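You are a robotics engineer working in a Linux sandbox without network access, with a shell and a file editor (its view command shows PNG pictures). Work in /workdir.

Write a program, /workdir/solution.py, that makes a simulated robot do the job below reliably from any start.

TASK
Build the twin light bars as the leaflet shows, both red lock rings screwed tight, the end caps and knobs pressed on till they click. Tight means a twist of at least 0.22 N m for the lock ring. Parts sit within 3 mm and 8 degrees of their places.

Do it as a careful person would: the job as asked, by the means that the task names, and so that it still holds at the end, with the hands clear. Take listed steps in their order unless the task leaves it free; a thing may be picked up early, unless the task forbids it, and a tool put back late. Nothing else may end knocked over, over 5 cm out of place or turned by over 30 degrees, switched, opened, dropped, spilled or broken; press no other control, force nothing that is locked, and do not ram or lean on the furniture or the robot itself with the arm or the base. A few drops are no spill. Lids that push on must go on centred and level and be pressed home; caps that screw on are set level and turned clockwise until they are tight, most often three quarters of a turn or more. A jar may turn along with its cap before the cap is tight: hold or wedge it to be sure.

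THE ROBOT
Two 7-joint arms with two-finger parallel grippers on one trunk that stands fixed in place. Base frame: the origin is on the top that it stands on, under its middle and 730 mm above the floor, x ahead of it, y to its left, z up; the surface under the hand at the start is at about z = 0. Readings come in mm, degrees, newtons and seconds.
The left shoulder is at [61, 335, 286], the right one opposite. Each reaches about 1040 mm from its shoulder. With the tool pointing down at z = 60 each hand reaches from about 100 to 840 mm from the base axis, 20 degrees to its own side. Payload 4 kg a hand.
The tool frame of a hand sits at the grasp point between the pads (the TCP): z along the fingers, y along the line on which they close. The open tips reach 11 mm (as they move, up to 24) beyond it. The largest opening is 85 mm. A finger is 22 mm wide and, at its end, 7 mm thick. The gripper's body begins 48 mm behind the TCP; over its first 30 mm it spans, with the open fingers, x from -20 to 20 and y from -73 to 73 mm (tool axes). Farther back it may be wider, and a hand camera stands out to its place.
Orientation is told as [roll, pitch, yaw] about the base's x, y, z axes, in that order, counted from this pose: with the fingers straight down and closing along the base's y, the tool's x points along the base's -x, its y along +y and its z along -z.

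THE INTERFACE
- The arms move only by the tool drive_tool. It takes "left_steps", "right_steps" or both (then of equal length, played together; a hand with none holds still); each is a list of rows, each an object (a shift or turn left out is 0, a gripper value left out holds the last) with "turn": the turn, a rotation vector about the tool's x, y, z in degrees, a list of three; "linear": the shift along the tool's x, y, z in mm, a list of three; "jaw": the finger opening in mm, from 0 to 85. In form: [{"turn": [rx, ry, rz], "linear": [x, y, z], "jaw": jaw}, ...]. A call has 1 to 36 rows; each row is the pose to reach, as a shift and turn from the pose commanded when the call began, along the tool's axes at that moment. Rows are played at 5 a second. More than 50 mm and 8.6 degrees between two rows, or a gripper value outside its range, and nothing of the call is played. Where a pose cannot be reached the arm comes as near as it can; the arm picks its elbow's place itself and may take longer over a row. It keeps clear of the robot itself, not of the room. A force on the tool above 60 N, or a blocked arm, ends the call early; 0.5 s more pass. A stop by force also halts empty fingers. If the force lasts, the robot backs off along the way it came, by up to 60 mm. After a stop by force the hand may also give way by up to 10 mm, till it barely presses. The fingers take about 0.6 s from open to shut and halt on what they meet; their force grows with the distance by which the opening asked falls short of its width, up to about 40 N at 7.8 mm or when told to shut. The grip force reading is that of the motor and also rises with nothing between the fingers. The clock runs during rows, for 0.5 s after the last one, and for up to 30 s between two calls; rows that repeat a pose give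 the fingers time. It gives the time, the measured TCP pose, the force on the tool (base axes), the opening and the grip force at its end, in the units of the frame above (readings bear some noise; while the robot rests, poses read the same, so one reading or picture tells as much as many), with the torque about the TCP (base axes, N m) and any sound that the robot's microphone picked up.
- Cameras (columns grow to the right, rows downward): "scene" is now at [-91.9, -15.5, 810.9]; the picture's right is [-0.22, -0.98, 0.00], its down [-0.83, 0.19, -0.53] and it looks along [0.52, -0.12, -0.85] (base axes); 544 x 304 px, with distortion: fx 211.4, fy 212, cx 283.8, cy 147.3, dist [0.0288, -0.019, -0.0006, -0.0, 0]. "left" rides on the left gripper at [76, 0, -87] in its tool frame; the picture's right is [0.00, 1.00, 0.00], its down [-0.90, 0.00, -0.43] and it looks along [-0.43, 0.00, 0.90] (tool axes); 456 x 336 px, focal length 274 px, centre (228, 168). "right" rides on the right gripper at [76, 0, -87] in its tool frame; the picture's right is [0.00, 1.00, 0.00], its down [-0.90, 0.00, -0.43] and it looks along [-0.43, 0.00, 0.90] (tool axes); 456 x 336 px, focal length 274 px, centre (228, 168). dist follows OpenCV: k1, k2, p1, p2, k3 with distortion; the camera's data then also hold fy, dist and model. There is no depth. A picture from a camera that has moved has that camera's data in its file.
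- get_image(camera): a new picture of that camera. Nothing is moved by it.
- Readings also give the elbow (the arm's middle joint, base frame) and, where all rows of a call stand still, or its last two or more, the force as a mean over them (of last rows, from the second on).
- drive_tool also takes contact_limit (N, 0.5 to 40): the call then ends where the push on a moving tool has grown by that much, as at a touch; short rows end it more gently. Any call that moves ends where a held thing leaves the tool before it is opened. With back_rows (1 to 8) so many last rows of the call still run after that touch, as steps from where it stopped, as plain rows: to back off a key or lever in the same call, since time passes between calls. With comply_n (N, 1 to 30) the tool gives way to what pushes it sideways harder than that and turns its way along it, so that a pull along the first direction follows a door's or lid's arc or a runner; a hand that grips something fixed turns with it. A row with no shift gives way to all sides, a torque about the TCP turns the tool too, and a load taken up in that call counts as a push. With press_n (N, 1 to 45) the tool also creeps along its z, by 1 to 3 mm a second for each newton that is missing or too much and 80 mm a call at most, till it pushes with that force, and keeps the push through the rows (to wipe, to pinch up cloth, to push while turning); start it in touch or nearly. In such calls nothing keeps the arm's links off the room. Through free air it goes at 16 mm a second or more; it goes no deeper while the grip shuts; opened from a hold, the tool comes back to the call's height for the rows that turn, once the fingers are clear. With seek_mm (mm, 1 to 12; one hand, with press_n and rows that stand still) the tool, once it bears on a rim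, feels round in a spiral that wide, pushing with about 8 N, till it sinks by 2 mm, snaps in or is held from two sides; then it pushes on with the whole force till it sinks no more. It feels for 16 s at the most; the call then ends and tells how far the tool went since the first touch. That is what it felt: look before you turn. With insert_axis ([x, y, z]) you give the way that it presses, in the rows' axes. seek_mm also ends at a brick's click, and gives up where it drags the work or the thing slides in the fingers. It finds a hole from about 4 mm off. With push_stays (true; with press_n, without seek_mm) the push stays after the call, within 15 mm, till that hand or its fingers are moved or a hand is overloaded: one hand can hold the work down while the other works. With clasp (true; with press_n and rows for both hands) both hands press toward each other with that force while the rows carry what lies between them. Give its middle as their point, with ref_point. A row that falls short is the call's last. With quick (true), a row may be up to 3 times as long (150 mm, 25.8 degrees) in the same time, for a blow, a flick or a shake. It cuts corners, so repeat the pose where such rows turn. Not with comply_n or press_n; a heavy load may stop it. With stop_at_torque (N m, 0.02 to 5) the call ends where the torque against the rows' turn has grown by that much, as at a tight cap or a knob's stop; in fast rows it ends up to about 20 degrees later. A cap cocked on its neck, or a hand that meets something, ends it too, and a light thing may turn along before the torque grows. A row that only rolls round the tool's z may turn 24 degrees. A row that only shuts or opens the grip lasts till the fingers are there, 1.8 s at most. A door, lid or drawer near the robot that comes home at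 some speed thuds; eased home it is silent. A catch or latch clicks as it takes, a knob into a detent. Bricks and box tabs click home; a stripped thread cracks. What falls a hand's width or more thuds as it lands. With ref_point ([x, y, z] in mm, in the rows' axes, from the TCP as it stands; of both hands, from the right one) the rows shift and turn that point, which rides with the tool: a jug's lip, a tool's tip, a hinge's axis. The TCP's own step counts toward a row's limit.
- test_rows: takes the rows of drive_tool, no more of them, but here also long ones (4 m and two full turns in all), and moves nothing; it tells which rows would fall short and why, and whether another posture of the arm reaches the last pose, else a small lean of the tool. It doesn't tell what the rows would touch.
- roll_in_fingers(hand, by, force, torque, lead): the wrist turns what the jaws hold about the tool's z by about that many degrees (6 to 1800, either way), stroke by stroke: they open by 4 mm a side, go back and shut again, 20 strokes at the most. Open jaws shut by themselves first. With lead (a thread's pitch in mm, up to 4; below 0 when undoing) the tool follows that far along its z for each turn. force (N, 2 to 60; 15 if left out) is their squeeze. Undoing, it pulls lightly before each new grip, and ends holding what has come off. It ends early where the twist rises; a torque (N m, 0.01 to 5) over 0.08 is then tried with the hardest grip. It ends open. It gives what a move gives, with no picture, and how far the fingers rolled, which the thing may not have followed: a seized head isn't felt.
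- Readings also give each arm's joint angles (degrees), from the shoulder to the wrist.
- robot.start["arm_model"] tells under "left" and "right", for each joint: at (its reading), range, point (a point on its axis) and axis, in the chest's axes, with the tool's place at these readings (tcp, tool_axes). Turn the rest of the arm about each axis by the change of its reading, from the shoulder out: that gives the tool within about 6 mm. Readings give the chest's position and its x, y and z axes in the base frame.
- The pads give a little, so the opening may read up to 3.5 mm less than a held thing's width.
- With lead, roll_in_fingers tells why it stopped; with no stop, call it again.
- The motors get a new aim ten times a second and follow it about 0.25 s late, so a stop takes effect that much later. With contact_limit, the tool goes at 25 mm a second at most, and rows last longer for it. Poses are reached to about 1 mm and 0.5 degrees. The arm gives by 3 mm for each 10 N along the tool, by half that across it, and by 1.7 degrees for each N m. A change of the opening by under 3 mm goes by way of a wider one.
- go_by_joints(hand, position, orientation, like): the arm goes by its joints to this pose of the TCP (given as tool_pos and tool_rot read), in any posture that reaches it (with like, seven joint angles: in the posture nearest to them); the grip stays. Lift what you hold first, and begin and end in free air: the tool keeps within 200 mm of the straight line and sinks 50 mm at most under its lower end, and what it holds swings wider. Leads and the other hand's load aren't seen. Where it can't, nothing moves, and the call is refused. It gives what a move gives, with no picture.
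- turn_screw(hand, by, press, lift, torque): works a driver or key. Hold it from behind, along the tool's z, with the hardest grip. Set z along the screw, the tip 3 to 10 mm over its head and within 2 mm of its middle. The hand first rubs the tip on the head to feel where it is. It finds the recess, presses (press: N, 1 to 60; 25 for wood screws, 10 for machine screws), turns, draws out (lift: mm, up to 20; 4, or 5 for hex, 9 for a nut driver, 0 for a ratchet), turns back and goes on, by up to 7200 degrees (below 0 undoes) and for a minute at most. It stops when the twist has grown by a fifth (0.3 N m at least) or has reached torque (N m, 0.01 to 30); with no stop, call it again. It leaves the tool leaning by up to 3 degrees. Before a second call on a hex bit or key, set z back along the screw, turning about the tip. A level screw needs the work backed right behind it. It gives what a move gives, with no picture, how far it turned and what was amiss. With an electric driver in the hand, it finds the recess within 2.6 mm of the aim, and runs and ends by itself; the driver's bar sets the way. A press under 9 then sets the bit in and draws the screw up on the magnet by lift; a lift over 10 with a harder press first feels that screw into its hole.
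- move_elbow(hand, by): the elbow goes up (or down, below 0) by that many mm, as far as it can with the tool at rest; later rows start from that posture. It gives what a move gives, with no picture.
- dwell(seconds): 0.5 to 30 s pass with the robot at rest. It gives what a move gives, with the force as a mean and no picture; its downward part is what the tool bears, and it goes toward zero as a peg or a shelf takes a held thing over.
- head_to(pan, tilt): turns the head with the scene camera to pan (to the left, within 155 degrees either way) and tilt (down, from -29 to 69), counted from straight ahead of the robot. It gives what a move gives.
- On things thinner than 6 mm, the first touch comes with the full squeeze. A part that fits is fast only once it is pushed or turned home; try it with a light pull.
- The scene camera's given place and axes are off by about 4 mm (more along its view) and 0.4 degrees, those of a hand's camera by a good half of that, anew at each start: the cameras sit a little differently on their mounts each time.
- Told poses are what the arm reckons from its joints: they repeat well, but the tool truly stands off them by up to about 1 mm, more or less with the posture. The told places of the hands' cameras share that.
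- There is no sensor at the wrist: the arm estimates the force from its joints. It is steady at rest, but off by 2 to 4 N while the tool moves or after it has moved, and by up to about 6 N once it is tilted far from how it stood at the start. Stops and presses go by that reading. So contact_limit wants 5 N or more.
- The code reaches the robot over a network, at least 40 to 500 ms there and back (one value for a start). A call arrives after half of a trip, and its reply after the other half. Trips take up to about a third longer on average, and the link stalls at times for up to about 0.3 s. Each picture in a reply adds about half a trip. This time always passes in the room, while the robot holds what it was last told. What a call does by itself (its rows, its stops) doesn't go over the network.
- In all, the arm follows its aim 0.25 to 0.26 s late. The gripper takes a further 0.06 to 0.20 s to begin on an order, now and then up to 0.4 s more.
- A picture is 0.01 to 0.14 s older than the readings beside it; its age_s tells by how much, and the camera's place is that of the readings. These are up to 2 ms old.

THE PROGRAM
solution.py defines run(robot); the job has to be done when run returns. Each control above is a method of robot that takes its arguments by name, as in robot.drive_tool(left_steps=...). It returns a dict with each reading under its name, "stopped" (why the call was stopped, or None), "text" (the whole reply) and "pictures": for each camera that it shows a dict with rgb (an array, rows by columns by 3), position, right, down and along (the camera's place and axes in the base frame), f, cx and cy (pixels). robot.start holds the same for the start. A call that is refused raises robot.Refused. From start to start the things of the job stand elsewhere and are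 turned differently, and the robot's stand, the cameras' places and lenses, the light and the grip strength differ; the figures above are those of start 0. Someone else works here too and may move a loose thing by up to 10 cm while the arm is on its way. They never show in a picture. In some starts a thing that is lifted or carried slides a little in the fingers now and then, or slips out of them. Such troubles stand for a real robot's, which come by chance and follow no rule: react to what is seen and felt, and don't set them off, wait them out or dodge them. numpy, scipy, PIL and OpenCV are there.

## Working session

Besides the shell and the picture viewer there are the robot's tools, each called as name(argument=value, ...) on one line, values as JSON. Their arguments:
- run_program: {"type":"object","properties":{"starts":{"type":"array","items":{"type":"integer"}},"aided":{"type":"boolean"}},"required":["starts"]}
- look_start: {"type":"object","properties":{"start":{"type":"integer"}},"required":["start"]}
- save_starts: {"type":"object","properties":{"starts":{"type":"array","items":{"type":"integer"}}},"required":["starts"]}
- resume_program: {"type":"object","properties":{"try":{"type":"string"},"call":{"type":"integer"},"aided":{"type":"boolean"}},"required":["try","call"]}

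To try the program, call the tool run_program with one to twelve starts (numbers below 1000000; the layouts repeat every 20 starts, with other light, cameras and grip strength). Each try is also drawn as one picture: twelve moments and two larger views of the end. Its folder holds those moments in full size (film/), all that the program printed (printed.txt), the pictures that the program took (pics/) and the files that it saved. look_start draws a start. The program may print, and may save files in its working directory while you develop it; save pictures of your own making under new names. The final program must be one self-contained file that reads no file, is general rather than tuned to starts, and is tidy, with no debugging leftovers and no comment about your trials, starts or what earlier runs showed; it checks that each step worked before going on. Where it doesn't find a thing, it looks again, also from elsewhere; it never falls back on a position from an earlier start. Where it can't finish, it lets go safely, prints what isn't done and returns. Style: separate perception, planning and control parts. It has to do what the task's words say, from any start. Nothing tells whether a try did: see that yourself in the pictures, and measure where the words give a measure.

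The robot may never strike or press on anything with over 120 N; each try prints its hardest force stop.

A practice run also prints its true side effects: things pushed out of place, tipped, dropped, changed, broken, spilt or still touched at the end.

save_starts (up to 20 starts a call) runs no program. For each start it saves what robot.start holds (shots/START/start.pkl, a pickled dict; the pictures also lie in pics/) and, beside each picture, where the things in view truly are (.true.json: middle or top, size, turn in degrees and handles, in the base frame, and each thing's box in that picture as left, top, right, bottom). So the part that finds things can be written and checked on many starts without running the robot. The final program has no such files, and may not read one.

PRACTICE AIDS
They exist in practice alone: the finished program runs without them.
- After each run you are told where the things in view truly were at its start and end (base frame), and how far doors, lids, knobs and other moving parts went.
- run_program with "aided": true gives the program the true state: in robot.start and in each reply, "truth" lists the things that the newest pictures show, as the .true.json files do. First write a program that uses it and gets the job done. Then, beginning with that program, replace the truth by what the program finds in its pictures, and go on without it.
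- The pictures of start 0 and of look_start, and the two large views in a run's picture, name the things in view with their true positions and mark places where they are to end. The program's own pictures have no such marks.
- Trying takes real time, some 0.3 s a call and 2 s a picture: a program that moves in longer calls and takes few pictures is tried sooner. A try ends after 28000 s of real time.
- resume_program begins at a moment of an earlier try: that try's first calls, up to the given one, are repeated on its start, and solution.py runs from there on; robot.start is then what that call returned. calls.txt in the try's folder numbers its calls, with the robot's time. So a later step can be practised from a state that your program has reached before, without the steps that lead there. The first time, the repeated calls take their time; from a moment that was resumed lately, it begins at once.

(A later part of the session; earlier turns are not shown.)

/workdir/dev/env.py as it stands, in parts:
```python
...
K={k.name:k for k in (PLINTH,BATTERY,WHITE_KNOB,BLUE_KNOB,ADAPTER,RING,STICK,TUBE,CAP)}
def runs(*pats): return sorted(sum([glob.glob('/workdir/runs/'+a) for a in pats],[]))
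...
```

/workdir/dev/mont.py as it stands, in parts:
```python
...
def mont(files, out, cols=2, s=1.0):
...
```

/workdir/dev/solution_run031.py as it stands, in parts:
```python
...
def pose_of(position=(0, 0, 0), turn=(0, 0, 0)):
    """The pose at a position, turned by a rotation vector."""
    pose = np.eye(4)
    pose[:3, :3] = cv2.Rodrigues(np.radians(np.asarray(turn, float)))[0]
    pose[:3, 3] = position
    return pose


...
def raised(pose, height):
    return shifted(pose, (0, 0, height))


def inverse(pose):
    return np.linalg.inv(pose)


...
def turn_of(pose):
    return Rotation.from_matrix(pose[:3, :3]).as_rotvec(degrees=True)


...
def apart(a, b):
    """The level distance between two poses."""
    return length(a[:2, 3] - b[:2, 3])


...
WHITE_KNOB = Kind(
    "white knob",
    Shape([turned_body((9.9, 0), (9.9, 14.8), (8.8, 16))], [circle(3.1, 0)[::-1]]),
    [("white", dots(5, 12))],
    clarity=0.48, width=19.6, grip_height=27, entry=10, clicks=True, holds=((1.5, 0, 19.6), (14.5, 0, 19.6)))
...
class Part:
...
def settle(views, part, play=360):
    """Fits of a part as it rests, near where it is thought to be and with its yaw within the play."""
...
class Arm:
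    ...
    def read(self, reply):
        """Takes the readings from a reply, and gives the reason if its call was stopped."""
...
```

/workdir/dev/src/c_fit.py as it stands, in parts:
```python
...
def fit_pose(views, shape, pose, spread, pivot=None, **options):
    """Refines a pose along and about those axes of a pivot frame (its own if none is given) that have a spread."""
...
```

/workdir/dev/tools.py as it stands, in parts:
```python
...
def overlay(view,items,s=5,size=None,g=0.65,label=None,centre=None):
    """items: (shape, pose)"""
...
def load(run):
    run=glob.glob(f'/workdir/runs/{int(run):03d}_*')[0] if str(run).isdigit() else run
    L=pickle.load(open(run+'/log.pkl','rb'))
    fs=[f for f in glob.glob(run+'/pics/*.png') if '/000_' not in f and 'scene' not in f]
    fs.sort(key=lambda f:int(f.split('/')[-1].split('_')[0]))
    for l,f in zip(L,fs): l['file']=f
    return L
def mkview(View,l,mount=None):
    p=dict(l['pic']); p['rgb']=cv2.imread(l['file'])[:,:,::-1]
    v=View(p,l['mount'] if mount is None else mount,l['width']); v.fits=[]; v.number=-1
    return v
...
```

run_program(starts=[411,1031,1069,1003,1006,1019,1016], aided=true)

```text
start 411: the program ran to its end; ended at 1010 s after 521 calls; force stops 0; side effects: none; picture: runs/038_start411/film.png
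truly, at the start (base frame, mm): light bar plinth middle [345.0, 60.0, 24.0], turned -90.0 degrees; foot adapter middle [197.0, 102.0, 13.0], turned -71.0 degrees; light stick middle [432.0, 104.0, 54.0], turned 57.0 degrees; diffuser tube middle [210.0, 362.0, 39.0], turned 85.0 degrees; light stick middle [125.0, 191.0, 54.0], turned 107.0 degrees; diffuser tube middle [329.0, 283.0, 39.0], turned -30.0 degrees; foot adapter middle [400.0, -161.0, 13.0], turned 168.0 degrees; light stick middle [265.0, -260.0, 54.0], turned 72.0 degrees; diffuser tube middle [463.0, -121.0, 39.0], turned 111.0 degrees; light stick middle [386.0, -258.0, 54.0], turned 37.0 degrees; diffuser tube middle [155.0, -174.0, 39.0], turned -94.0 degrees; battery pack middle [441.0, 294.0, 15.0], turned -21.0 degrees; lock ring middle [468.0, 186.0, 8.0], turned 83.0 degrees; end cap middle [466.0, -41.0, 10.0], turned 134.0 degrees; blue knob middle [483.0, 85.0, 8.0], turned -49.0 degrees; lock ring middle [232.0, -94.0, 8.0], turned 75.0 degrees
truly, at the end (base frame, mm): light bar plinth middle [345.0, 60.0, 24.0], turned -90.0 degrees; diffuser tube middle [345.0, 156.0, 205.0], turned 55.0 degrees; light stick middle [345.0, 155.0, 204.0], turned 179.0 degrees; diffuser tube middle [345.0, 155.0, 109.0], turned -41.0 degrees; light stick middle [345.0, -34.0, 204.0], turned 180.0 degrees; diffuser tube middle [345.0, -34.0, 109.0], turned 101.0 degrees; diffuser tube middle [346.0, -34.0, 205.0], turned -44.0 degrees; battery pack middle [362.0, 61.0, 27.0], turned -90.0 degrees; lock ring middle [345.0, -35.0, 39.0], turned -71.0 degrees; end cap middle [345.0, 155.0, 256.0], turned 155.0 degrees; blue knob middle [320.0, 88.0, 37.0], turned -130.0 degrees; lock ring middle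 [345.0, 155.0, 39.0], turned 68.0 degrees; end cap middle [345.0, -34.0, 256.0], turned -64.0 degrees; white knob middle [320.0, 32.0, 37.0], turned 38.0 degrees; large sail middle [382.0, -515.0, 45.0], turned -90.0 degrees; large sail middle [260.0, -515.0, 45.0], turned -90.0 degrees
Setback: the left camera is overexposed.
The twin light bars are built.

start 1031: the program ran to its end; ended at 1423 s after 595 calls; force stops 0; side effects: none; picture: runs/038_start1031/film.png
truly, at the start (base frame, mm): light bar plinth middle [345.0, 60.0, 24.0], turned -90.0 degrees; foot adapter middle [197.0, 102.0, 13.0], turned -71.0 degrees; light stick middle [432.0, 104.0, 54.0], turned 57.0 degrees; diffuser tube middle [210.0, 362.0, 39.0], turned 85.0 degrees; light stick middle [125.0, 191.0, 54.0], turned 107.0 degrees; diffuser tube middle [329.0, 283.0, 39.0], turned -30.0 degrees; foot adapter middle [400.0, -161.0, 13.0], turned 168.0 degrees; light stick middle [265.0, -260.0, 54.0], turned 72.0 degrees; diffuser tube middle [463.0, -121.0, 39.0], turned 111.0 degrees; light stick middle [386.0, -258.0, 54.0], turned 37.0 degrees; diffuser tube middle [155.0, -174.0, 39.0], turned -94.0 degrees; battery pack middle [441.0, 294.0, 15.0], turned -21.0 degrees; lock ring middle [468.0, 185.0, 8.0], turned 83.0 degrees; end cap middle [466.0, -41.0, 10.0], turned 134.0 degrees; blue knob middle [483.0, 85.0, 8.0], turned -49.0 degrees; lock ring middle [232.0, -94.0, 8.0], turned 75.0 degrees
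truly, at the end (base frame, mm): light bar plinth middle [345.0, 60.0, 24.0], turned -90.0 degrees; light stick middle [345.0, 155.0, 108.0], turned 91.0 degrees; diffuser tube middle [346.0, -34.0, 205.0], turned 108.0 degrees; light stick middle [344.0, 155.0, 204.0], turned -179.0 degrees; diffuser tube middle [345.0, 155.0, 205.0], turned -50.0 degrees; light stick middle [346.0, -35.0, 204.0], turned 91.0 degrees; diffuser tube middle [344.0, 155.0, 109.0], turned 141.0 degrees; light stick middle [346.0, -35.0, 108.0], turned -90.0 degrees; diffuser tube middle [346.0, -35.0, 109.0], turned -44.0 degrees; battery pack middle [362.0, 60.0, 27.0], turned 90.0 degrees; lock ring middle [345.0, 155.0, 39.0], turned -173.0 degrees; end cap middle [344.0, 155.0, 256.0], turned 155.0 degrees; blue knob middle [320.0, 88.0, 37.0], turned 111.0 degrees; lock ring middle [345.0, -35.0, 39.0], turned -20.0 degrees; end cap middle [346.0, -35.0, 256.0], turned -83.0 degrees; white knob middle [320.0, 32.0, 37.0], turned 18.0 degrees
Setback: the battery pack does not go onto its seat.
Setback: the light stick has slid in the fingers.
The twin light bars are built.

start 1069: the program ran to its end; ended at 981 s after 435 calls; force stops 0; side effects: none; picture: runs/038_start1069/film.png
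truly, at the start (base frame, mm): light bar plinth middle [295.0, 40.0, 24.0], turned -90.0 degrees; foot adapter middle [237.0, 210.0, 13.0], turned 37.0 degrees; light stick middle [423.0, 91.0, 54.0], turned -27.0 degrees; diffuser tube middle [160.0, 20.0, 39.0], turned 154.0 degrees; light stick middle [201.0, 157.0, 54.0], turned -57.0 degrees; diffuser tube middle [225.0, 334.0, 39.0], turned 58.0 degrees; foot adapter middle [131.0, -121.0, 13.0], turned -174.0 degrees; light stick middle [416.0, 10.0, 54.0], turned -17.0 degrees; diffuser tube middle [378.0, -231.0, 39.0], turned 40.0 degrees; light stick middle [372.0, 61.0, 54.0], turned 178.0 degrees; diffuser tube middle [432.0, -291.0, 39.0], turned -32.0 degrees; battery pack middle [292.0, -177.0, 15.0], turned 46.0 degrees; lock ring middle [295.0, 248.0, 8.0], turned -91.0 degrees; end cap middle [409.0, 157.0, 10.0], turned -79.0 degrees; blue knob middle [183.0, 73.0, 8.0], turned 81.0 degrees; lock ring middle [179.0, -295.0, 8.0], turned 7.0 degrees
truly, at the end (base frame, mm): light bar plinth middle [295.0, 40.0, 24.0], turned -90.0 degrees; light stick middle [294.0, 135.0, 204.0], turned 0.0 degrees; diffuser tube middle [294.0, 135.0, 109.0], turned 143.0 degrees; light stick middle [294.0, 135.0, 108.0], turned 0.0 degrees; diffuser tube middle [295.0, -54.0, 205.0], turned -72.0 degrees; light stick middle [295.0, -55.0, 204.0], turned -90.0 degrees; diffuser tube middle [295.0, -56.0, 109.0], turned 70.0 degrees; light stick middle [295.0, -55.0, 108.0], turned 90.0 degrees; diffuser tube middle [294.0, 135.0, 205.0], turned 17.0 degrees; battery pack middle [312.0, 40.0, 27.0], turned -90.0 degrees; lock ring middle [295.0, 135.0, 39.0], turned -120.0 degrees; end cap middle [295.0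, -55.0, 256.0], turned -109.0 degrees; blue knob middle [270.0, 68.0, 37.0], turned 31.0 degrees; lock ring middle [295.0, -55.0, 39.0], turned -38.0 degrees; end cap middle [294.0, 135.0, 256.0], turned -131.0 degrees; white knob middle [270.0, 12.0, 37.0], turned 66.0 degrees
The twin light bars are built.

start 1003: the program ran to its end; ended at 1087 s after 553 calls; force stops 0; side effects: none; picture: runs/038_start1003/film.png
truly, at the start (base frame, mm): light bar plinth middle [348.0, -97.0, 24.0], turned -91.0 degrees; foot adapter middle [231.0, 152.0, 13.0], turned 164.0 degrees; light stick middle [483.0, -156.0, 54.0], turned -31.0 degrees; diffuser tube middle [429.0, 63.0, 39.0], turned -8.0 degrees; light stick middle [144.0, -9.0, 54.0], turned -48.0 degrees; diffuser tube middle [486.0, -18.0, 39.0], turned -176.0 degrees; foot adapter middle [440.0, -278.0, 13.0], turned 61.0 degrees; light stick middle [435.0, -143.0, 54.0], turned -1.0 degrees; diffuser tube middle [257.0, -167.0, 39.0], turned 71.0 degrees; light stick middle [403.0, -419.0, 54.0], turned 60.0 degrees; diffuser tube middle [204.0, -249.0, 39.0], turned -165.0 degrees; battery pack middle [99.0, 84.0, 15.0], turned 99.0 degrees; lock ring middle [220.0, 81.0, 8.0], turned -133.0 degrees; end cap middle [211.0, -52.0, 10.0], turned 112.0 degrees; blue knob middle [484.0, -219.0, 8.0], turned -174.0 degrees; lock ring middle [275.0, -333.0, 8.0], turned -40.0 degrees
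truly, at the end (base frame, mm): light bar plinth middle [348.0, -97.0, 24.0], turned -91.0 degrees; light stick middle [350.0, -3.0, 204.0], turned -92.0 degrees; diffuser tube middle [350.0, -2.0, 109.0], turned -19.0 degrees; light stick middle [350.0, -3.0, 108.0], turned -93.0 degrees; diffuser tube middle [351.0, -3.0, 205.0], turned 172.0 degrees; light stick middle [346.0, -192.0, 108.0], turned -92.0 degrees; diffuser tube middle [346.0, -191.0, 109.0], turned 80.0 degrees; light stick middle [346.0, -192.0, 204.0], turned 89.0 degrees; diffuser tube middle [347.0, -191.0, 205.0], turned -147.0 degrees; battery pack middle [365.0, -97.0, 27.0], turned 89.0 degrees; lock ring middle [350.0, -2.0, 39.0], turned -141.0 degrees; end cap middle [350.0, -3.0, 256.0], turned 131.0 degrees; blue knob middle [324.0, -69.0, 37.0], turned -155.0 degrees; lock ring middle [346.0, -192.0, 39.0], turned -45.0 degrees; end cap middle [346.0, -192.0, 256.0], turned -26.0 degrees; white knob middle [323.0, -125.0, 37.0], turned 138.0 degrees
Setback: the right camera is overexposed.
Setback: the end cap is not down on its seat.
The twin light bars are built.

start 1006: the program ran to its end; ended at 1839 s after 975 calls; force stops 0; side effects: none; picture: runs/038_start1006/film.png
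truly, at the start (base frame, mm): light bar plinth middle [263.0, -36.0, 24.0], turned -79.0 degrees; foot adapter middle [369.0, -72.0, 13.0], turned 27.0 degrees; light stick middle [243.0, 177.0, 54.0], turned -65.0 degrees; diffuser tube middle [435.0, 264.0, 39.0], turned 75.0 degrees; light stick middle [215.0, 278.0, 54.0], turned -143.0 degrees; diffuser tube middle [148.0, 46.0, 39.0], turned 81.0 degrees; foot adapter middle [442.0, -250.0, 13.0], turned 76.0 degrees; light stick middle [391.0, 37.0, 54.0], turned 69.0 degrees; diffuser tube middle [385.0, -166.0, 39.0], turned -25.0 degrees; light stick middle [135.0, -113.0, 54.0], turned 89.0 degrees; diffuser tube middle [252.0, -362.0, 39.0], turned 120.0 degrees; battery pack middle [43.0, -213.0, 15.0], turned 96.0 degrees; lock ring middle [112.0, 192.0, 8.0], turned 161.0 degrees; end cap middle [418.0, 129.0, 10.0], turned 160.0 degrees; blue knob middle [448.0, 24.0, 8.0], turned 89.0 degrees; lock ring middle [154.0, -175.0, 8.0], turned 86.0 degrees
truly, at the end (base frame, mm): light bar plinth middle [263.0, -36.0, 24.0], turned -79.0 degrees; foot adapter middle [369.0, -72.0, 13.0], turned 27.0 degrees; light stick middle [243.0, 177.0, 54.0], turned -65.0 degrees; diffuser tube middle [435.0, 264.0, 39.0], turned 75.0 degrees; light stick middle [215.0, 278.0, 54.0], turned -143.0 degrees; diffuser tube middle [148.0, 46.0, 39.0], turned 81.0 degrees; foot adapter middle [442.0, -250.0, 13.0], turned 76.0 degrees; light stick middle [391.0, 37.0, 54.0], turned 69.0 degrees; diffuser tube middle [385.0, -166.0, 39.0], turned -25.0 degrees; light stick middle [135.0, -113.0, 54.0], turned 89.0 degrees; diffuser tube middle [252.0, -362.0, 39.0], turned 120.0 degrees; battery pack middle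 [43.0, -213.0, 15.0], turned 96.0 degrees; lock ring middle [112.0, 192.0, 8.0], turned 161.0 degrees; end cap middle [418.0, 129.0, 10.0], turned 160.0 degrees; lock ring middle [154.0, -175.0, 8.0], turned 86.0 degrees; end cap middle [385.0, -305.0, 10.0], turned 162.0 degrees
Setback: the left camera is overexposed.
Setback: no way is found to take the battery pack.
Setback: no way is found to take the battery pack.
Setback: no way is found to take the battery pack.
Setback: no way is found to take the battery pack.
Setback: no way is found to take the battery pack.
Setback: no way is found to take the battery pack.
Setback: no way is found to take the battery pack.
Setback: no way is found to take the battery pack.
Setback: no way is found to take the battery pack.
Setback: no way is found to take the battery pack.
Setback: no way is found to take the battery pack.
Setback: no way is found to take the battery pack.
Setback: no way is found to take the battery pack.
Setback: no way is found to take the battery pack.
Setback: no way is found to take the battery pack.
Setback: no way is found to take the battery pack.
Setback: no way is found to take the battery pack.
Setback: no way is found to take the battery pack.
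Setback: no way is found to take the battery pack.
Setback: no way is found to take the battery pack.
Not done: battery pack, white knob, blue knob, foot adapter, foot adapter, lock ring, lock ring, light stick, light stick, diffuser tube, diffuser tube, light stick, light stick, diffuser tube, diffuser tube, end cap, end cap.

start 1019: the program ran to its end; ended at 1270 s after 750 calls; force stops 0; side effects: none; picture: runs/038_start1019/film.png
truly, at the start (base frame, mm): light bar plinth middle [361.0, 4.0, 24.0], turned -90.0 degrees; foot adapter middle [225.0, 135.0, 13.0], turned 120.0 degrees; light stick middle [231.0, 271.0, 54.0], turned 33.0 degrees; diffuser tube middle [432.0, 231.0, 39.0], turned 144.0 degrees; light stick middle [250.0, 45.0, 54.0], turned -3.0 degrees; diffuser tube middle [301.0, 277.0, 39.0], turned 63.0 degrees; foot adapter middle [427.0, -213.0, 13.0], turned 108.0 degrees; light stick middle [419.0, -267.0, 54.0], turned -82.0 degrees; diffuser tube middle [326.0, -381.0, 39.0], turned -34.0 degrees; light stick middle [178.0, -358.0, 54.0], turned -10.0 degrees; diffuser tube middle [346.0, -168.0, 39.0], turned -65.0 degrees; battery pack middle [56.0, 172.0, 15.0], turned 101.0 degrees; lock ring middle [128.0, 38.0, 8.0], turned -51.0 degrees; end cap middle [466.0, -39.0, 10.0], turned 167.0 degrees; lock ring middle [219.0, -230.0, 8.0], turned -121.0 degrees; end cap middle [302.0, -295.0, 10.0], turned 53.0 degrees
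truly, at the end (base frame, mm): light bar plinth middle [361.0, 4.0, 24.0], turned -90.0 degrees; foot adapter middle [225.0, 135.0, 13.0], turned 120.0 degrees; light stick middle [231.0, 271.0, 54.0], turned 33.0 degrees; diffuser tube middle [432.0, 231.0, 39.0], turned 144.0 degrees; light stick middle [250.0, 45.0, 54.0], turned -3.0 degrees; diffuser tube middle [301.0, 277.0, 39.0], turned 63.0 degrees; foot adapter middle [427.0, -213.0, 13.0], turned 108.0 degrees; light stick middle [419.0, -267.0, 54.0], turned -82.0 degrees; diffuser tube middle [326.0, -381.0, 39.0], turned -34.0 degrees; light stick middle [178.0, -358.0, 54.0], turned -10.0 degrees; diffuser tube middle [346.0, -168.0, 39.0], turned -65.0 degrees; battery pack middle [56.0, 172.0, 15.0], turned 101.0 degrees; lock ring middle [128.0, 38.0, 8.0], turned -51.0 degrees; end cap middle [466.0, -39.0, 10.0], turned 167.0 degrees; lock ring middle [219.0, -230.0, 8.0], turned -121.0 degrees; end cap middle [302.0, -295.0, 10.0], turned 53.0 degrees
Setback: the right camera is overexposed.
Setback: no battery pack is found within reach.
Setback: no battery pack is found within reach.
Setback: no battery pack is found within reach.
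Setback: no battery pack is found within reach.
Setback: no battery pack is found within reach.
Setback: no battery pack is found within reach.
Setback: no battery pack is found within reach.
Setback: no battery pack is found within reach.
Setback: no battery pack is found within reach.
Setback: no battery pack is found within reach.
Setback: no battery pack is found within reach.
Setback: no battery pack is found within reach.
Setback: no battery pack is found within reach.
Setback: no battery pack is found within reach.
Setback: no battery pack is found within reach.
Setback: no battery pack is found within reach.
Setback: no battery pack is found within reach.
Setback: no battery pack is found within reach.
Setback: no battery pack is found within reach.
Setback: no battery pack is found within reach.
Not done: battery pack, white knob, blue knob, foot adapter, foot adapter, lock ring, lock ring, light stick, light stick, diffuser tube, diffuser tube, light stick, light stick, diffuser tube, diffuser tube, end cap, end cap.

start 1016: the program ran to its end; ended at 1098 s after 586 calls; force stops 0; side effects: none; picture: runs/038_start1016/film.png
truly, at the start (base frame, mm): light bar plinth middle [345.0, -110.0, 24.0], turned -90.0 degrees; foot adapter middle [253.0, -16.0, 13.0], turned -114.0 degrees; light stick middle [228.0, -228.0, 54.0], turned 69.0 degrees; diffuser tube middle [147.0, 68.0, 39.0], turned 168.0 degrees; light stick middle [391.0, 87.0, 54.0], turned -164.0 degrees; diffuser tube middle [234.0, 99.0, 39.0], turned 167.0 degrees; light stick middle [179.0, -411.0, 54.0], turned -76.0 degrees; diffuser tube middle [301.0, -329.0, 39.0], turned -69.0 degrees; light stick middle [443.0, -267.0, 54.0], turned -125.0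 degrees; diffuser tube middle [358.0, -410.0, 39.0], turned 166.0 degrees; battery pack middle [434.0, -114.0, 15.0], turned 106.0 degrees; lock ring middle [151.0, 186.0, 8.0], turned -50.0 degrees; end cap middle [308.0, 66.0, 10.0], turned -99.0 degrees; blue knob middle [183.0, -215.0, 8.0], turned -96.0 degrees; lock ring middle [451.0, -383.0, 8.0], turned -29.0 degrees; end cap middle [537.0, -332.0, 10.0], turned 40.0 degrees
truly, at the end (base frame, mm): light bar plinth middle [345.0, -110.0, 24.0], turned -90.0 degrees; diffuser tube middle [344.0, -16.0, 205.0], turned 137.0 degrees; diffuser tube middle [345.0, -15.0, 109.0], turned 148.0 degrees; diffuser tube middle [345.0, -205.0, 205.0], turned -49.0 degrees; diffuser tube middle [344.0, -205.0, 109.0], turned -154.0 degrees; battery pack middle [362.0, -110.0, 27.0], turned 90.0 degrees; lock ring middle [345.0, -15.0, 39.0], turned -97.0 degrees; end cap middle [345.0, -15.0, 256.0], turned -109.0 degrees; blue knob middle [320.0, -82.0, 37.0], turned -49.0 degrees; lock ring middle [345.0, -205.0, 39.0], turned -14.0 degrees; end cap middle [345.0, -205.0, 256.0], turned 150.0 degrees; white knob middle [320.0, -138.0, 37.0], turned -35.0 degrees; large sail middle [382.0, -715.0, 45.0], turned -90.0 degrees; bridge bar middle [260.0, 550.0, 10.0], turned -90.0 degrees; large sail middle [260.0, -715.0, 45.0], turned -90.0 degrees; rig baseplate middle [410.0, 550.0, 69.0], turned -90.0 degrees
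Setback: the left camera is overexposed.
Setback: the white knob has moved.
The twin light bars are built.
```

```bash
cd /workdir/runs; echo == 1031; grep -n -m1 -B48 -A14 "SETBACK" 038_start1031/notes.txt | cut -c1-170; echo == 1006; grep -A8 -m1 "STEP" 038_start1006/notes.txt | cut -c1-260; grep -c plan 038_start1006/notes.txt; grep plan 038_start1006/notes.txt | cut -d' ' -f6-10,12- | sort | uniq -c | sort -rn | head -8; echo == 1019; grep -m30 -E "found|spare|suspects|ident" 038_start1019/notes.txt | cut -c1-150
```

```text
== 1031
13-    49 found lock ring [466.9 185.3   0. ] 0.75
14-    49 found lock ring [232.5 -94.1   0. ] 0.74
15-    49 found foot adapter [196.8 101.4   0. ] 0.65
16-    49 found foot adapter [ 399.6 -161.4    0. ] 0.57
17-    49 found end cap [465.8 -41.5   0. ] 0.85
18-    49 found end cap [ 346.2 -152.3    0. ] 0.8
19-    49 spare end cap [411.2 573.    0. ] 0.3
20-    49 spare end cap [-63.6 610.    0. ] 0.25
21-    49 found blue knob [482.2  84.9   0. ] 0.86
22-    49 spare blue knob [331.1 605.5   0. ] 0.5
23-    49 found white knob [323.6 414.5   0. ] 0.81
24-    49 spare white knob [537.4  -7.3   0. ] 0.33
25-    49 spare white knob [ 543.5 -119.5    0. ] 0.31
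26-    49 STEP battery pack 175.4
27-    49 plan battery pack to seat left 6.8 36 [443.6 293.3  42.6] [ 3.5  9.4 -0. ] 159 [361.7  63.9  54.9] [-10.  -0.   0.] -90 ends at lean 0
28-    50 locate battery pack [440.6 294.    0. ] [ 0.  -0.3] 0 0.95 0.98
29-    51 locate battery pack [440.4 294.3   0. ] [-0.2  0.2] 0 0.91 0.93
30-    51 grip [-0.6  0.5  0.2] 36.0 [-16.8  46.  -36.8 106.7  35.8  50.5 -19.2]
31-    52 held [ 0.4 -0.3] 0.92
32-    52 plinth [ 0.1 -0.4] -89.67 0.86
33-    53 held [ 0.2 -0.3] 0.94
34-    53 over [0.2 0.6]
35-    53 push 2.9 []
36-    54 held [0.1 0.2] 0.47
37-    54 plinth [0. 0.] -89.66 0.88
38-    55 held [-0.   0.1] 0.49
39-    55 over [0.3 0.3]
40-    55 push 2.6 []
41-    56 held [-0.1  0.1] 0.49
42-    56 plinth [0.2 0.1] -89.66 0.88
43-    57 held [0.  0.1] 0.51
44-    57 over [ 0.2 -0. ]
45-    57 push 17.1 []
46-    58 held [-0.   0.1] 0.51
47-    58 plinth [ 0.1 -0. ] -89.66 0.89
48-    59 held [0. 0.] 0.51
49-    59 over [ 0.8 -0.2]
50-    59 push 17.1 []
51-    60 held [-0.   0.1] 0.53
52-    60 plinth [-0.1  0. ] -89.68 0.86
53-    61 held [0. 0.] 0.53
54-    61 over [ 0.3 -0.1]
55-    61 push 16.7 []
56-    62 held [-0.   0.1] 0.52
57-    62 plinth [-0.2  0. ] -89.66 0.88
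58-    63 held [0.1 0. ] 0.53
59-    63 over [ 0.6 -0.2]
60-    63 push 17.8 []
61:    63 SETBACK the battery pack does not go onto its seat
62-    64 held [-0.3  0.1] 0.47
63-    64 inspect battery pack [215.    7.5  15. ] right 4
64-    68 marks 92.0 -0.0
65-    68 identify battery pack [215.5   5.5  13.9] lean 0 0.88 0.97 overlap 0 0.86
66-    82 review plinth [-0.1 -0.1] 0.73
67-    82 plan battery pack to seat left 5.9 36 [217.1   2.7  42.6] [ 8.7  4.9 -0. ] 120 [361.6  63.5  54.9] [-10.  -0.   0.] -90 ends at lean 0
68-    83 locate battery pack [214.9   7.3   0. ] [-0.6  1.7] 0 0.9 0.99
69-    84 locate battery pack [214.8   6.9   0. ] [-0.2 -0.4] 0 0.84 0.97
70-    84 grip [ 0.6  0.2 -0.1] 36.0 [ 31.1  50.6 -51.2 110.8  45.1  53.9 -46.7]
71-    85 held [ 0.1 -0.2] 0.91
72-    85 plinth [ 0.3 -0. ] -89.66 0.88
73-    86 held [ 0.2 -0.3] 0.94
74-    86 over [ 0.  -0.1]
75-    86 push 0.2 []
== 1006
    87 STEP battery pack 234.8
    87 plan battery pack aside right 91.3 56 [  57.7 -210.6   30.8] [-4.7 44.8  0. ] -174 [ 315.  -257.    30.8] [45. -0.  0.] 90 ends at lean 0
    87 test right hand would fall short: row 10, 11, 12, 13, 14 (row 10: the arm would meet the robot's body; short by 32.0 mm and 0.0 degrees; another posture of the arm reaches the last pose)
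    87 plan battery pack aside right 121.4 56 [  57.7 -210.6   30.8] [-4.7 44.8  0. ] -174 [ 322.2 -255.    30.8] [39.  22.5 -0. ] 120 ends at lean 0
    87 test right hand would fall short: row 8, 9, 10, 11, 12, 13, 14, 15, 16, 17, 18 (row 8: the arm would meet the robot's body; short by 23.0 mm and 4.0 degrees; another posture of the arm reaches the last pos
    87 plan battery pack aside right 151.5 56 [  57.7 -210.6   30.8] [-4.7 44.8  0. ] -174 [ 327.5 -249.7   30.8] [22.5 39.  -0. ] 150 ends at lean 0
    87 test right hand would fall short: row 8, 9, 10, 11, 12, 13, 14, 15, 16, 17 (row 8: the arm would meet the robot's body; short by 23.0 mm and 4.0 degrees; another posture of the arm reaches the last pose)
    87 plan battery pack aside right 182.3 56 [  57.7 -210.6   30.8] [-4.7 44.8  0. ] -174 [ 239.5 -250.    30.8] [ 0. 45. -0.] 180 ends at lean 0
    87 test right hand would fall short: row 8, 9, 10, 11, 12, 13, 14, 15, 16, 17 (row 8: the arm would meet the robot's body; short by 23.0 mm and 4.0 degrees; another posture of the arm reaches the last pose)
200
      7 plan battery pack aside right 56 [  57.7 -210.6   30.8] [-4.7 44.8  0. ] -174 [ 327.5 -249.7   30.8] [22.5 39.  -0. ] 150 ends at lean 0
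      7 plan battery pack aside right 56 [  57.7 -210.6   30.8] [-4.7 44.8  0. ] -174 [ 322.2 -255.    30.8] [39.  22.5 -0. ] 120 ends at lean 0
      7 plan battery pack aside right 56 [  57.7 -210.6   30.8] [-4.7 44.8  0. ] -174 [ 315.  -257.    30.8] [45. -0.  0.] 90 ends at lean 0
      7 plan battery pack aside right 56 [  57.7 -210.6   30.8] [-4.7 44.8  0. ] -174 [ 239.5 -250.    30.8] [ 0. 45. -0.] 180 ends at lean 0
      6 plan battery pack aside right 56 [  57.7 -210.6   30.8] [-4.7 44.8  0. ] -174 [350.2  83.1  38.6] [13.5 23.4 -0. ] 150 ends at lean 18
      6 plan battery pack aside right 56 [  57.7 -210.6   30.8] [-4.7 44.8  0. ] -174 [346.9  95.2  38.6] [-23.4  13.5   0. ] -120 ends at lean 18
      6 plan battery pack aside right 56 [  57.7 -210.6   30.8] [-4.7 44.8  0. ] -174 [346.9  79.8  38.6] [23.4 13.5 -0. ] 120 ends at lean 18
      6 plan battery pack aside right 56 [  57.7 -210.6   30.8] [-4.7 44.8  0. ] -174 [342.5  96.4  38.6] [-27.   0.   0.] -90 ends at lean 18
== 1019
    83 plinth found 0.51
    87 found light stick [ 176.6 -357.7    0. ] 0.56
    87 found light stick [230.8 271.8   0. ] 0.55
    87 found light stick [ 418.5 -266.1    0. ] 0.55
    87 found light stick [249.4  46.    0. ] 0.54
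    87 found diffuser tube [431.5 231.3   0. ] 0.75
    87 found diffuser tube [300.1 277.8   0. ] 0.69
    87 found diffuser tube [ 344.7 -167.3    0. ] 0.67
    87 found diffuser tube [ 325.1 -380.2    0. ] 0.65
    87 found battery pack [ 54.9 172.4   0. ] 0.76
    87 found lock ring [127.9  39.    0. ] 0.77
    87 found lock ring [ 218.2 -229.3    0. ] 0.76
    87 found foot adapter [224.5 135.9   0. ] 0.63
    87 found foot adapter [ 425.9 -212.6    0. ] 0.56
    87 found end cap [ 301.  -294.5    0. ] 0.88
    87 found end cap [465.5 -38.9   0. ] 0.83
    87 spare end cap [411.9 468.5   0. ] 0.34
    87 found blue knob [371.8 220.9   0. ] 0.89
    87 spare blue knob [336.2 501.3   0. ] 0.4
    87 found white knob [480.   17.9   0. ] 0.75
    87 spare white knob [520.5 178.7   0. ] 0.31
    87 SETBACK no battery pack is found within reach
    101 SETBACK no battery pack is found within reach
    115 SETBACK no battery pack is found within reach
    129 SETBACK no battery pack is found within reach
    143 SETBACK no battery pack is found within reach
    157 SETBACK no battery pack is found within reach
    171 SETBACK no battery pack is found within reach
    185 SETBACK no battery pack is found within reach
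    199 SETBACK no battery pack is found within reach
```

```bash
cd /workdir/runs && echo == 1003; grep -B16 -A14 "SETBACK the end" 038_start1003/notes.txt | cut -c1-170; echo == 1016; grep -B4 -A12 "SETBACK the white" 038_start1016/notes.txt | cut -c1-170
```

```text
== 1003
    175 reply stopped in row 15 (left hand): the force on the tool changed by as much as was asked; the comma ['snap'] [0.6 0.8 0.7]
    175 push -0.2 ['snap']
    176 seated end cap [0.  0.2 0.5] 0.52 0.78
    176 STEP end cap 978.2
    176 plan end cap to seat left 10.2 27.6 [ 435.1 -329.4   29.4] [-30.   0.   0.] 90 [ 342.3 -184.6  275.4] [-26.3 -14.4   0. ] 119 ends at lean 0
    177 locate end cap [ 434.8 -337.6    0. ] [-0.3  1.4] 0 0.95 0.89
    178 locate end cap [ 434.6 -337.7    0. ] [-0.2 -0. ] 0 0.95 0.86
    178 grip [-0.3 -0.2  0.2] 28.1 [ 35.8  69.9 -43.4  62.6  36.4  34.1  17.9]
    179 held [0.  0.1] 0.67
    179 plinth [-0.6  1.4] -90.8 0.67
    179 tower [-0.   0.1] 0.77
    180 held [-0.2  0.1] 0.76
    180 over [-0.1  0. ]
    180 reply stopped in row 16 (left hand): the force on the tool changed by as much as was asked; the comma ['snap'] [-0.4  0.1  0.6]
    180 push 0.2 ['snap']
    181 seated end cap [-0.3  0.1 -1.9] 0.01 0.91
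    181 SETBACK the end cap is not down on its seat
    195 review plinth [ 0.4 -0.7] 0.58
    196 plinth [0.2 0.5] -91.06 0.69
    196 seated end cap [-0.1  0.1  0.6] 0.48 0.76
    197 plinth [ 0.2 -0. ] -91.09 0.69
    197 seated end cap [-0.1  0.1  0.5] 0.48 0.73
    198 seated end cap [-0.2  0.2  0.6] 0.49 0.73
== 1016
    92 STEP white knob 271.8
    92 plan white knob to seat right 2.0 19.6 [ 243.8 -114.8   27. ] [ 0. -0.  0.] -130 [ 320.9 -138.4   56. ] [ 0. -0.  0.] -160 ends at lean 0
    93 locate white knob [ 243.8 -115.1    0. ] [-0.  -0.3] 0 0.95 0.66
    94 locate white knob [ 237.1 -122.3    0. ] [-6.7 -7.2] 0 0.93 0.35
    94 SETBACK the white knob has moved
    108 review plinth [0.4 0.4] 0.76
    108 review gone white knob [ 237.1 -122.3    0. ] 0.17
    109 plinth [-0.4 -0. ] -89.87 0.76
    109 seated white knob [ 0.1 -0.   1.7] 0.94 0.2
    109 suspects white knob [  45 -548   26] [ 232 -582   26] [ 148 -435    8] [ 244 -115    8] [ 237 -122   11] [ 346 -110   53]
    109 inspect white knob [  45.  -547.5   26. ] right 4
    113 marks -0.0 -16.8
    113 identify white knob [  89.9 -524.1    8. ] lean 0 0.0 0.33 overlap 0.0 0.0
    113 marks -0.0 -12.6
    113 identify white knob [  59.1 -492.4   23.2] lean 90 0.0 0.19 overlap 0.0 0.0
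    113 inspect white knob [ 232.5 -582.5   26. ] right 4
    117 inspect white knob [ 147.5 -435.     8. ] right 4
```

```bash
cd /workdir/dev && cat > tlook.py <<'E'
exec(open('/workdir/dev/env.py').read())
ims=[]
for r,idx in (('038_start1031',(53,54,55)),('038_start1003',(181,)),('038_start1016',(93,94))):
    L=load(runs(r)[0])
    for i in idx:
        v=mkview(View,L[i]); ims.append(overlay(v,[(K[n].shape,p) for n,p in L[i]['fits'] if n!='plinth'],s=2,size=(260,220),label=f'{r[9:]} {i}',g=0.9))
mont(ims,'/tmp/a.png',3)
E
python tlook.py
```

```text
(no output)
```

View /tmp/a.png

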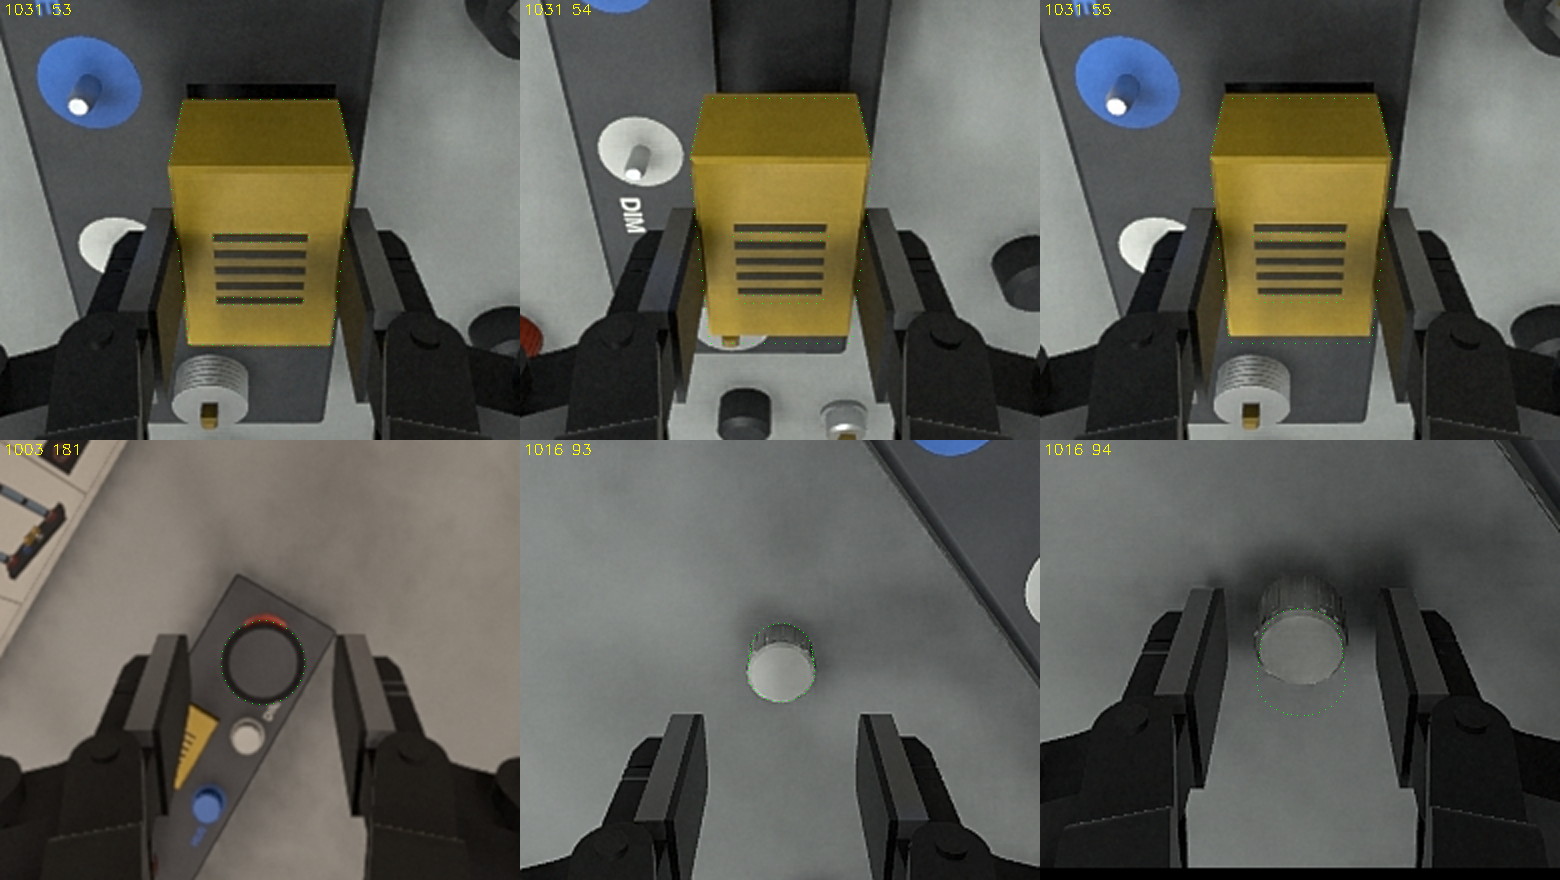

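```bash
cd /workdir/dev && cat > theld.py <<'E'
exec(open('/workdir/dev/env.py').read())
rows=[];W=[]
for r in runs('022*','023*','025*','027*','038*'):
    try: L=load(r)
    except Exception as e: continue
    for i,l in enumerate(L):
        if 'file' not in l or not l['fits']: continue
        n,p=l['fits'][0]
        if l['tag'] in('hover','over') and n!='plinth' and sys.argv[1]=='h':
            v=mkview(View,l); pads=v.tool@pose_of((0,0,15)); sh=K[n].shape
            f=fit_pose([v],sh,p,(1,0,.3,0,.2,0),pads)
            old=max(fit_pose([v],sh,v.tool@raised(inverse(v.tool)@p,s),(1,0,.3,0,.2,0),pads).support for s in(-6,6))
            g=max((fit_pose([v],sh,v.tool@raised(inverse(v.tool)@p,s),(3,0,3,0,5,0),pads,reaches=(7,5,4,3,2,2,1.5,1.5)) for s in (0,)),key=lambda f:f.support)
            d=inverse(pads)@g.pose@inverse(f.pose)@pads
            rows.append((round(g.support-f.support,2),r[-12:],i,n,round(f.support,2),round(g.support,2),'caught' if f.support<max(old,.75*K[n].clarity) else '',np.round([d[0,3],d[2,3],turn_of(d)[1]],1)))
        if l['tag']=='at' and n=='white knob' and L[i-1]['fits'] and sys.argv[1]=='w':
            v=mkview(View,l); part=Part(WHITE_KNOB,L[i-1]['fits'][0][1])
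            fs=settle([v],part,play=90 if part.stands else 6)
            W.append((r[-12:],i,[(round(float(f.support),2),round(float(apart(f.pose,part.pose)),1)) for f in fs]))
rows.sort(key=lambda r:-r[0]); print(len(rows),len(W))
for r in rows[:28]: print(*r)
for w in W:
    if max(d for s,d in w[2])>1.5: print(*w)
E
(OMP_NUM_THREADS=1 python theld.py h > /tmp/l.txt & OMP_NUM_THREADS=1 python theld.py w > /tmp/r.txt; wait); cat /tmp/l.txt /tmp/r.txt
```

```text
1167 0
0.41 027_start109 158 end cap 0.46 0.88  [-1.8  3.6 -0.4]
0.39 027_start111 190 diffuser tube 0.4 0.79  [ 2.4 -1.7  5.3]
0.38 027_start111 189 diffuser tube 0.37 0.75  [ 2.3 -1.5  5.2]
0.37 027_start111 192 diffuser tube 0.41 0.78  [ 2.6 -1.9  5.1]
0.36 /023_start18 146 diffuser tube 0.06 0.43 caught [-4.5 -0.9 -5.1]
0.35 027_start111 194 diffuser tube 0.43 0.78  [ 2.7 -2.1  5. ]
0.35 027_start117 84 blue knob 0.49 0.84  [ 2.1 -2.5  0.9]
0.34 027_start111 191 diffuser tube 0.39 0.73  [ 2.3 -1.6  5. ]
0.34 027_start111 196 diffuser tube 0.44 0.78  [ 2.9 -2.3  4.9]
0.33 027_start111 193 diffuser tube 0.41 0.74  [ 2.5 -1.9  4.9]
0.33 027_start111 195 diffuser tube 0.42 0.74  [ 2.6 -2.   4.8]
0.32 /023_start16 284 end cap 0.67 0.99  [-1.   1.7 -0.1]
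0.32 027_start111 198 diffuser tube 0.47 0.79  [ 3.  -2.4  4.8]
0.31 /023_start11 96 foot adapter 0.44 0.75  [ 2.9 -3.3  5.4]
0.31 027_start118 146 white knob 0.56 0.87  [ 1.7 -2.8 -1.8]
0.3 027_start111 197 diffuser tube 0.43 0.73  [ 2.7 -2.2  4.7]
0.3 027_start111 200 diffuser tube 0.45 0.75  [ 3.  -2.5  4.7]
0.29 027_start119 104 white knob 0.39 0.68  [ 2.2 -3.2  3.9]
0.28 /023_start11 98 foot adapter 0.43 0.71  [ 2.8 -3.2  5.4]
0.28 027_start111 199 diffuser tube 0.45 0.73  [ 2.9 -2.3  4.6]
0.28 027_start117 83 blue knob 0.65 0.92  [ 1.7 -2.1  0.2]
0.27 /023_start11 95 foot adapter 0.51 0.78  [ 2.3 -2.7  6.8]
0.27 027_start117 86 blue knob 0.56 0.83  [ 1.6 -2.1  0.6]
0.26 /023_start11 102 foot adapter 0.48 0.74  [ 0.9 -3.2  4.7]
0.26 /023_start19 239 end cap 0.65 0.92  [-1.6  1.9  0.4]
0.25 /023_start11 97 foot adapter 0.5 0.75  [ 2.2 -2.6  6.8]
0.25 /023_start11 99 foot adapter 0.51 0.76  [ 2.3 -2.6  6.7]
0.25 027_start117 85 blue knob 0.62 0.87  [ 1.6 -2.   0.3]
0 48
s/022_start1 88 [(0.51, 0.4), (0.33, 9.9)]
/022_start12 81 [(0.65, 0.5), (0.3, 12.3)]
/022_start12 102 [(0.63, 0.8), (0.18, 7.5)]
/022_start12 109 [(0.48, 0.8), (0.25, 7.2)]
/022_start12 116 [(0.45, 0.3), (0.2, 12.2)]
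/022_start13 109 [(0.51, 0.3), (0.14, 17.4)]
/022_start15 178 [(0.51, 0.2), (0.33, 9.3)]
/022_start15 199 [(0.38, 0.7), (0.34, 9.5)]
s/022_start3 58 [(0.36, 0.6), (0.34, 9.3)]
s/022_start5 58 [(0.29, 0.9), (0.24, 10.0)]
/023_start11 58 [(0.46, 0.5), (0.33, 9.6)]
/023_start11 79 [(0.38, 0.6), (0.25, 6.5)]
/023_start14 139 [(0.68, 0.5), (0.3, 6.3)]
/023_start14 161 [(0.43, 0.1), (0.19, 6.8)]
/023_start16 58 [(0.36, 1.0), (0.28, 8.9)]
/023_start18 58 [(0.42, 0.1), (0.19, 6.9)]
s/023_start8 58 [(0.54, 0.3), (0.22, 6.4)]
s/023_start8 79 [(0.74, 0.3), (0.28, 8.7)]
s/023_start8 86 [(0.67, 0.5), (0.22, 19.1)]
s/023_start8 93 [(0.48, 0.4), (0.22, 7.3)]
025_start100 58 [(0.51, 0.1), (0.32, 9.7)]
025_start101 58 [(0.39, 0.2), (0.34, 9.3)]
025_start102 78 [(0.5, 0.1), (0.38, 9.0)]
025_start103 58 [(0.35, 0.3), (0.19, 11.5)]
025_start104 58 [(0.27, 0.5), (0.24, 10.4)]
025_start105 58 [(0.26, 0.5), (0.3, 9.6)]
025_start106 87 [(0.5, 0.1), (0.33, 9.6)]
027_start109 84 [(0.32, 0.6), (0.29, 9.7)]
027_start111 84 [(0.4, 1.2), (0.26, 9.0)]
027_start111 112 [(0.67, 1.3), (0.08, 18.1)]
027_start111 119 [(0.47, 0.5), (0.21, 6.8)]
027_start116 77 [(0.49, 0.2), (0.07, 6.9)]
027_start117 77 [(0.66, 0.4), (0.2, 10.1)]
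027_start118 145 [(0.46, 0.6), (0.26, 3.6)]
027_start119 125 [(0.36, 0.2), (0.34, 10.1)]
38_start1016 94 [(0.35, 0.7), (0.35, 9.8)]
38_start1031 89 [(0.5, 0.4), (0.35, 9.4)]
38_start1069 56 [(0.34, 0.9), (0.3, 10.1)]
```

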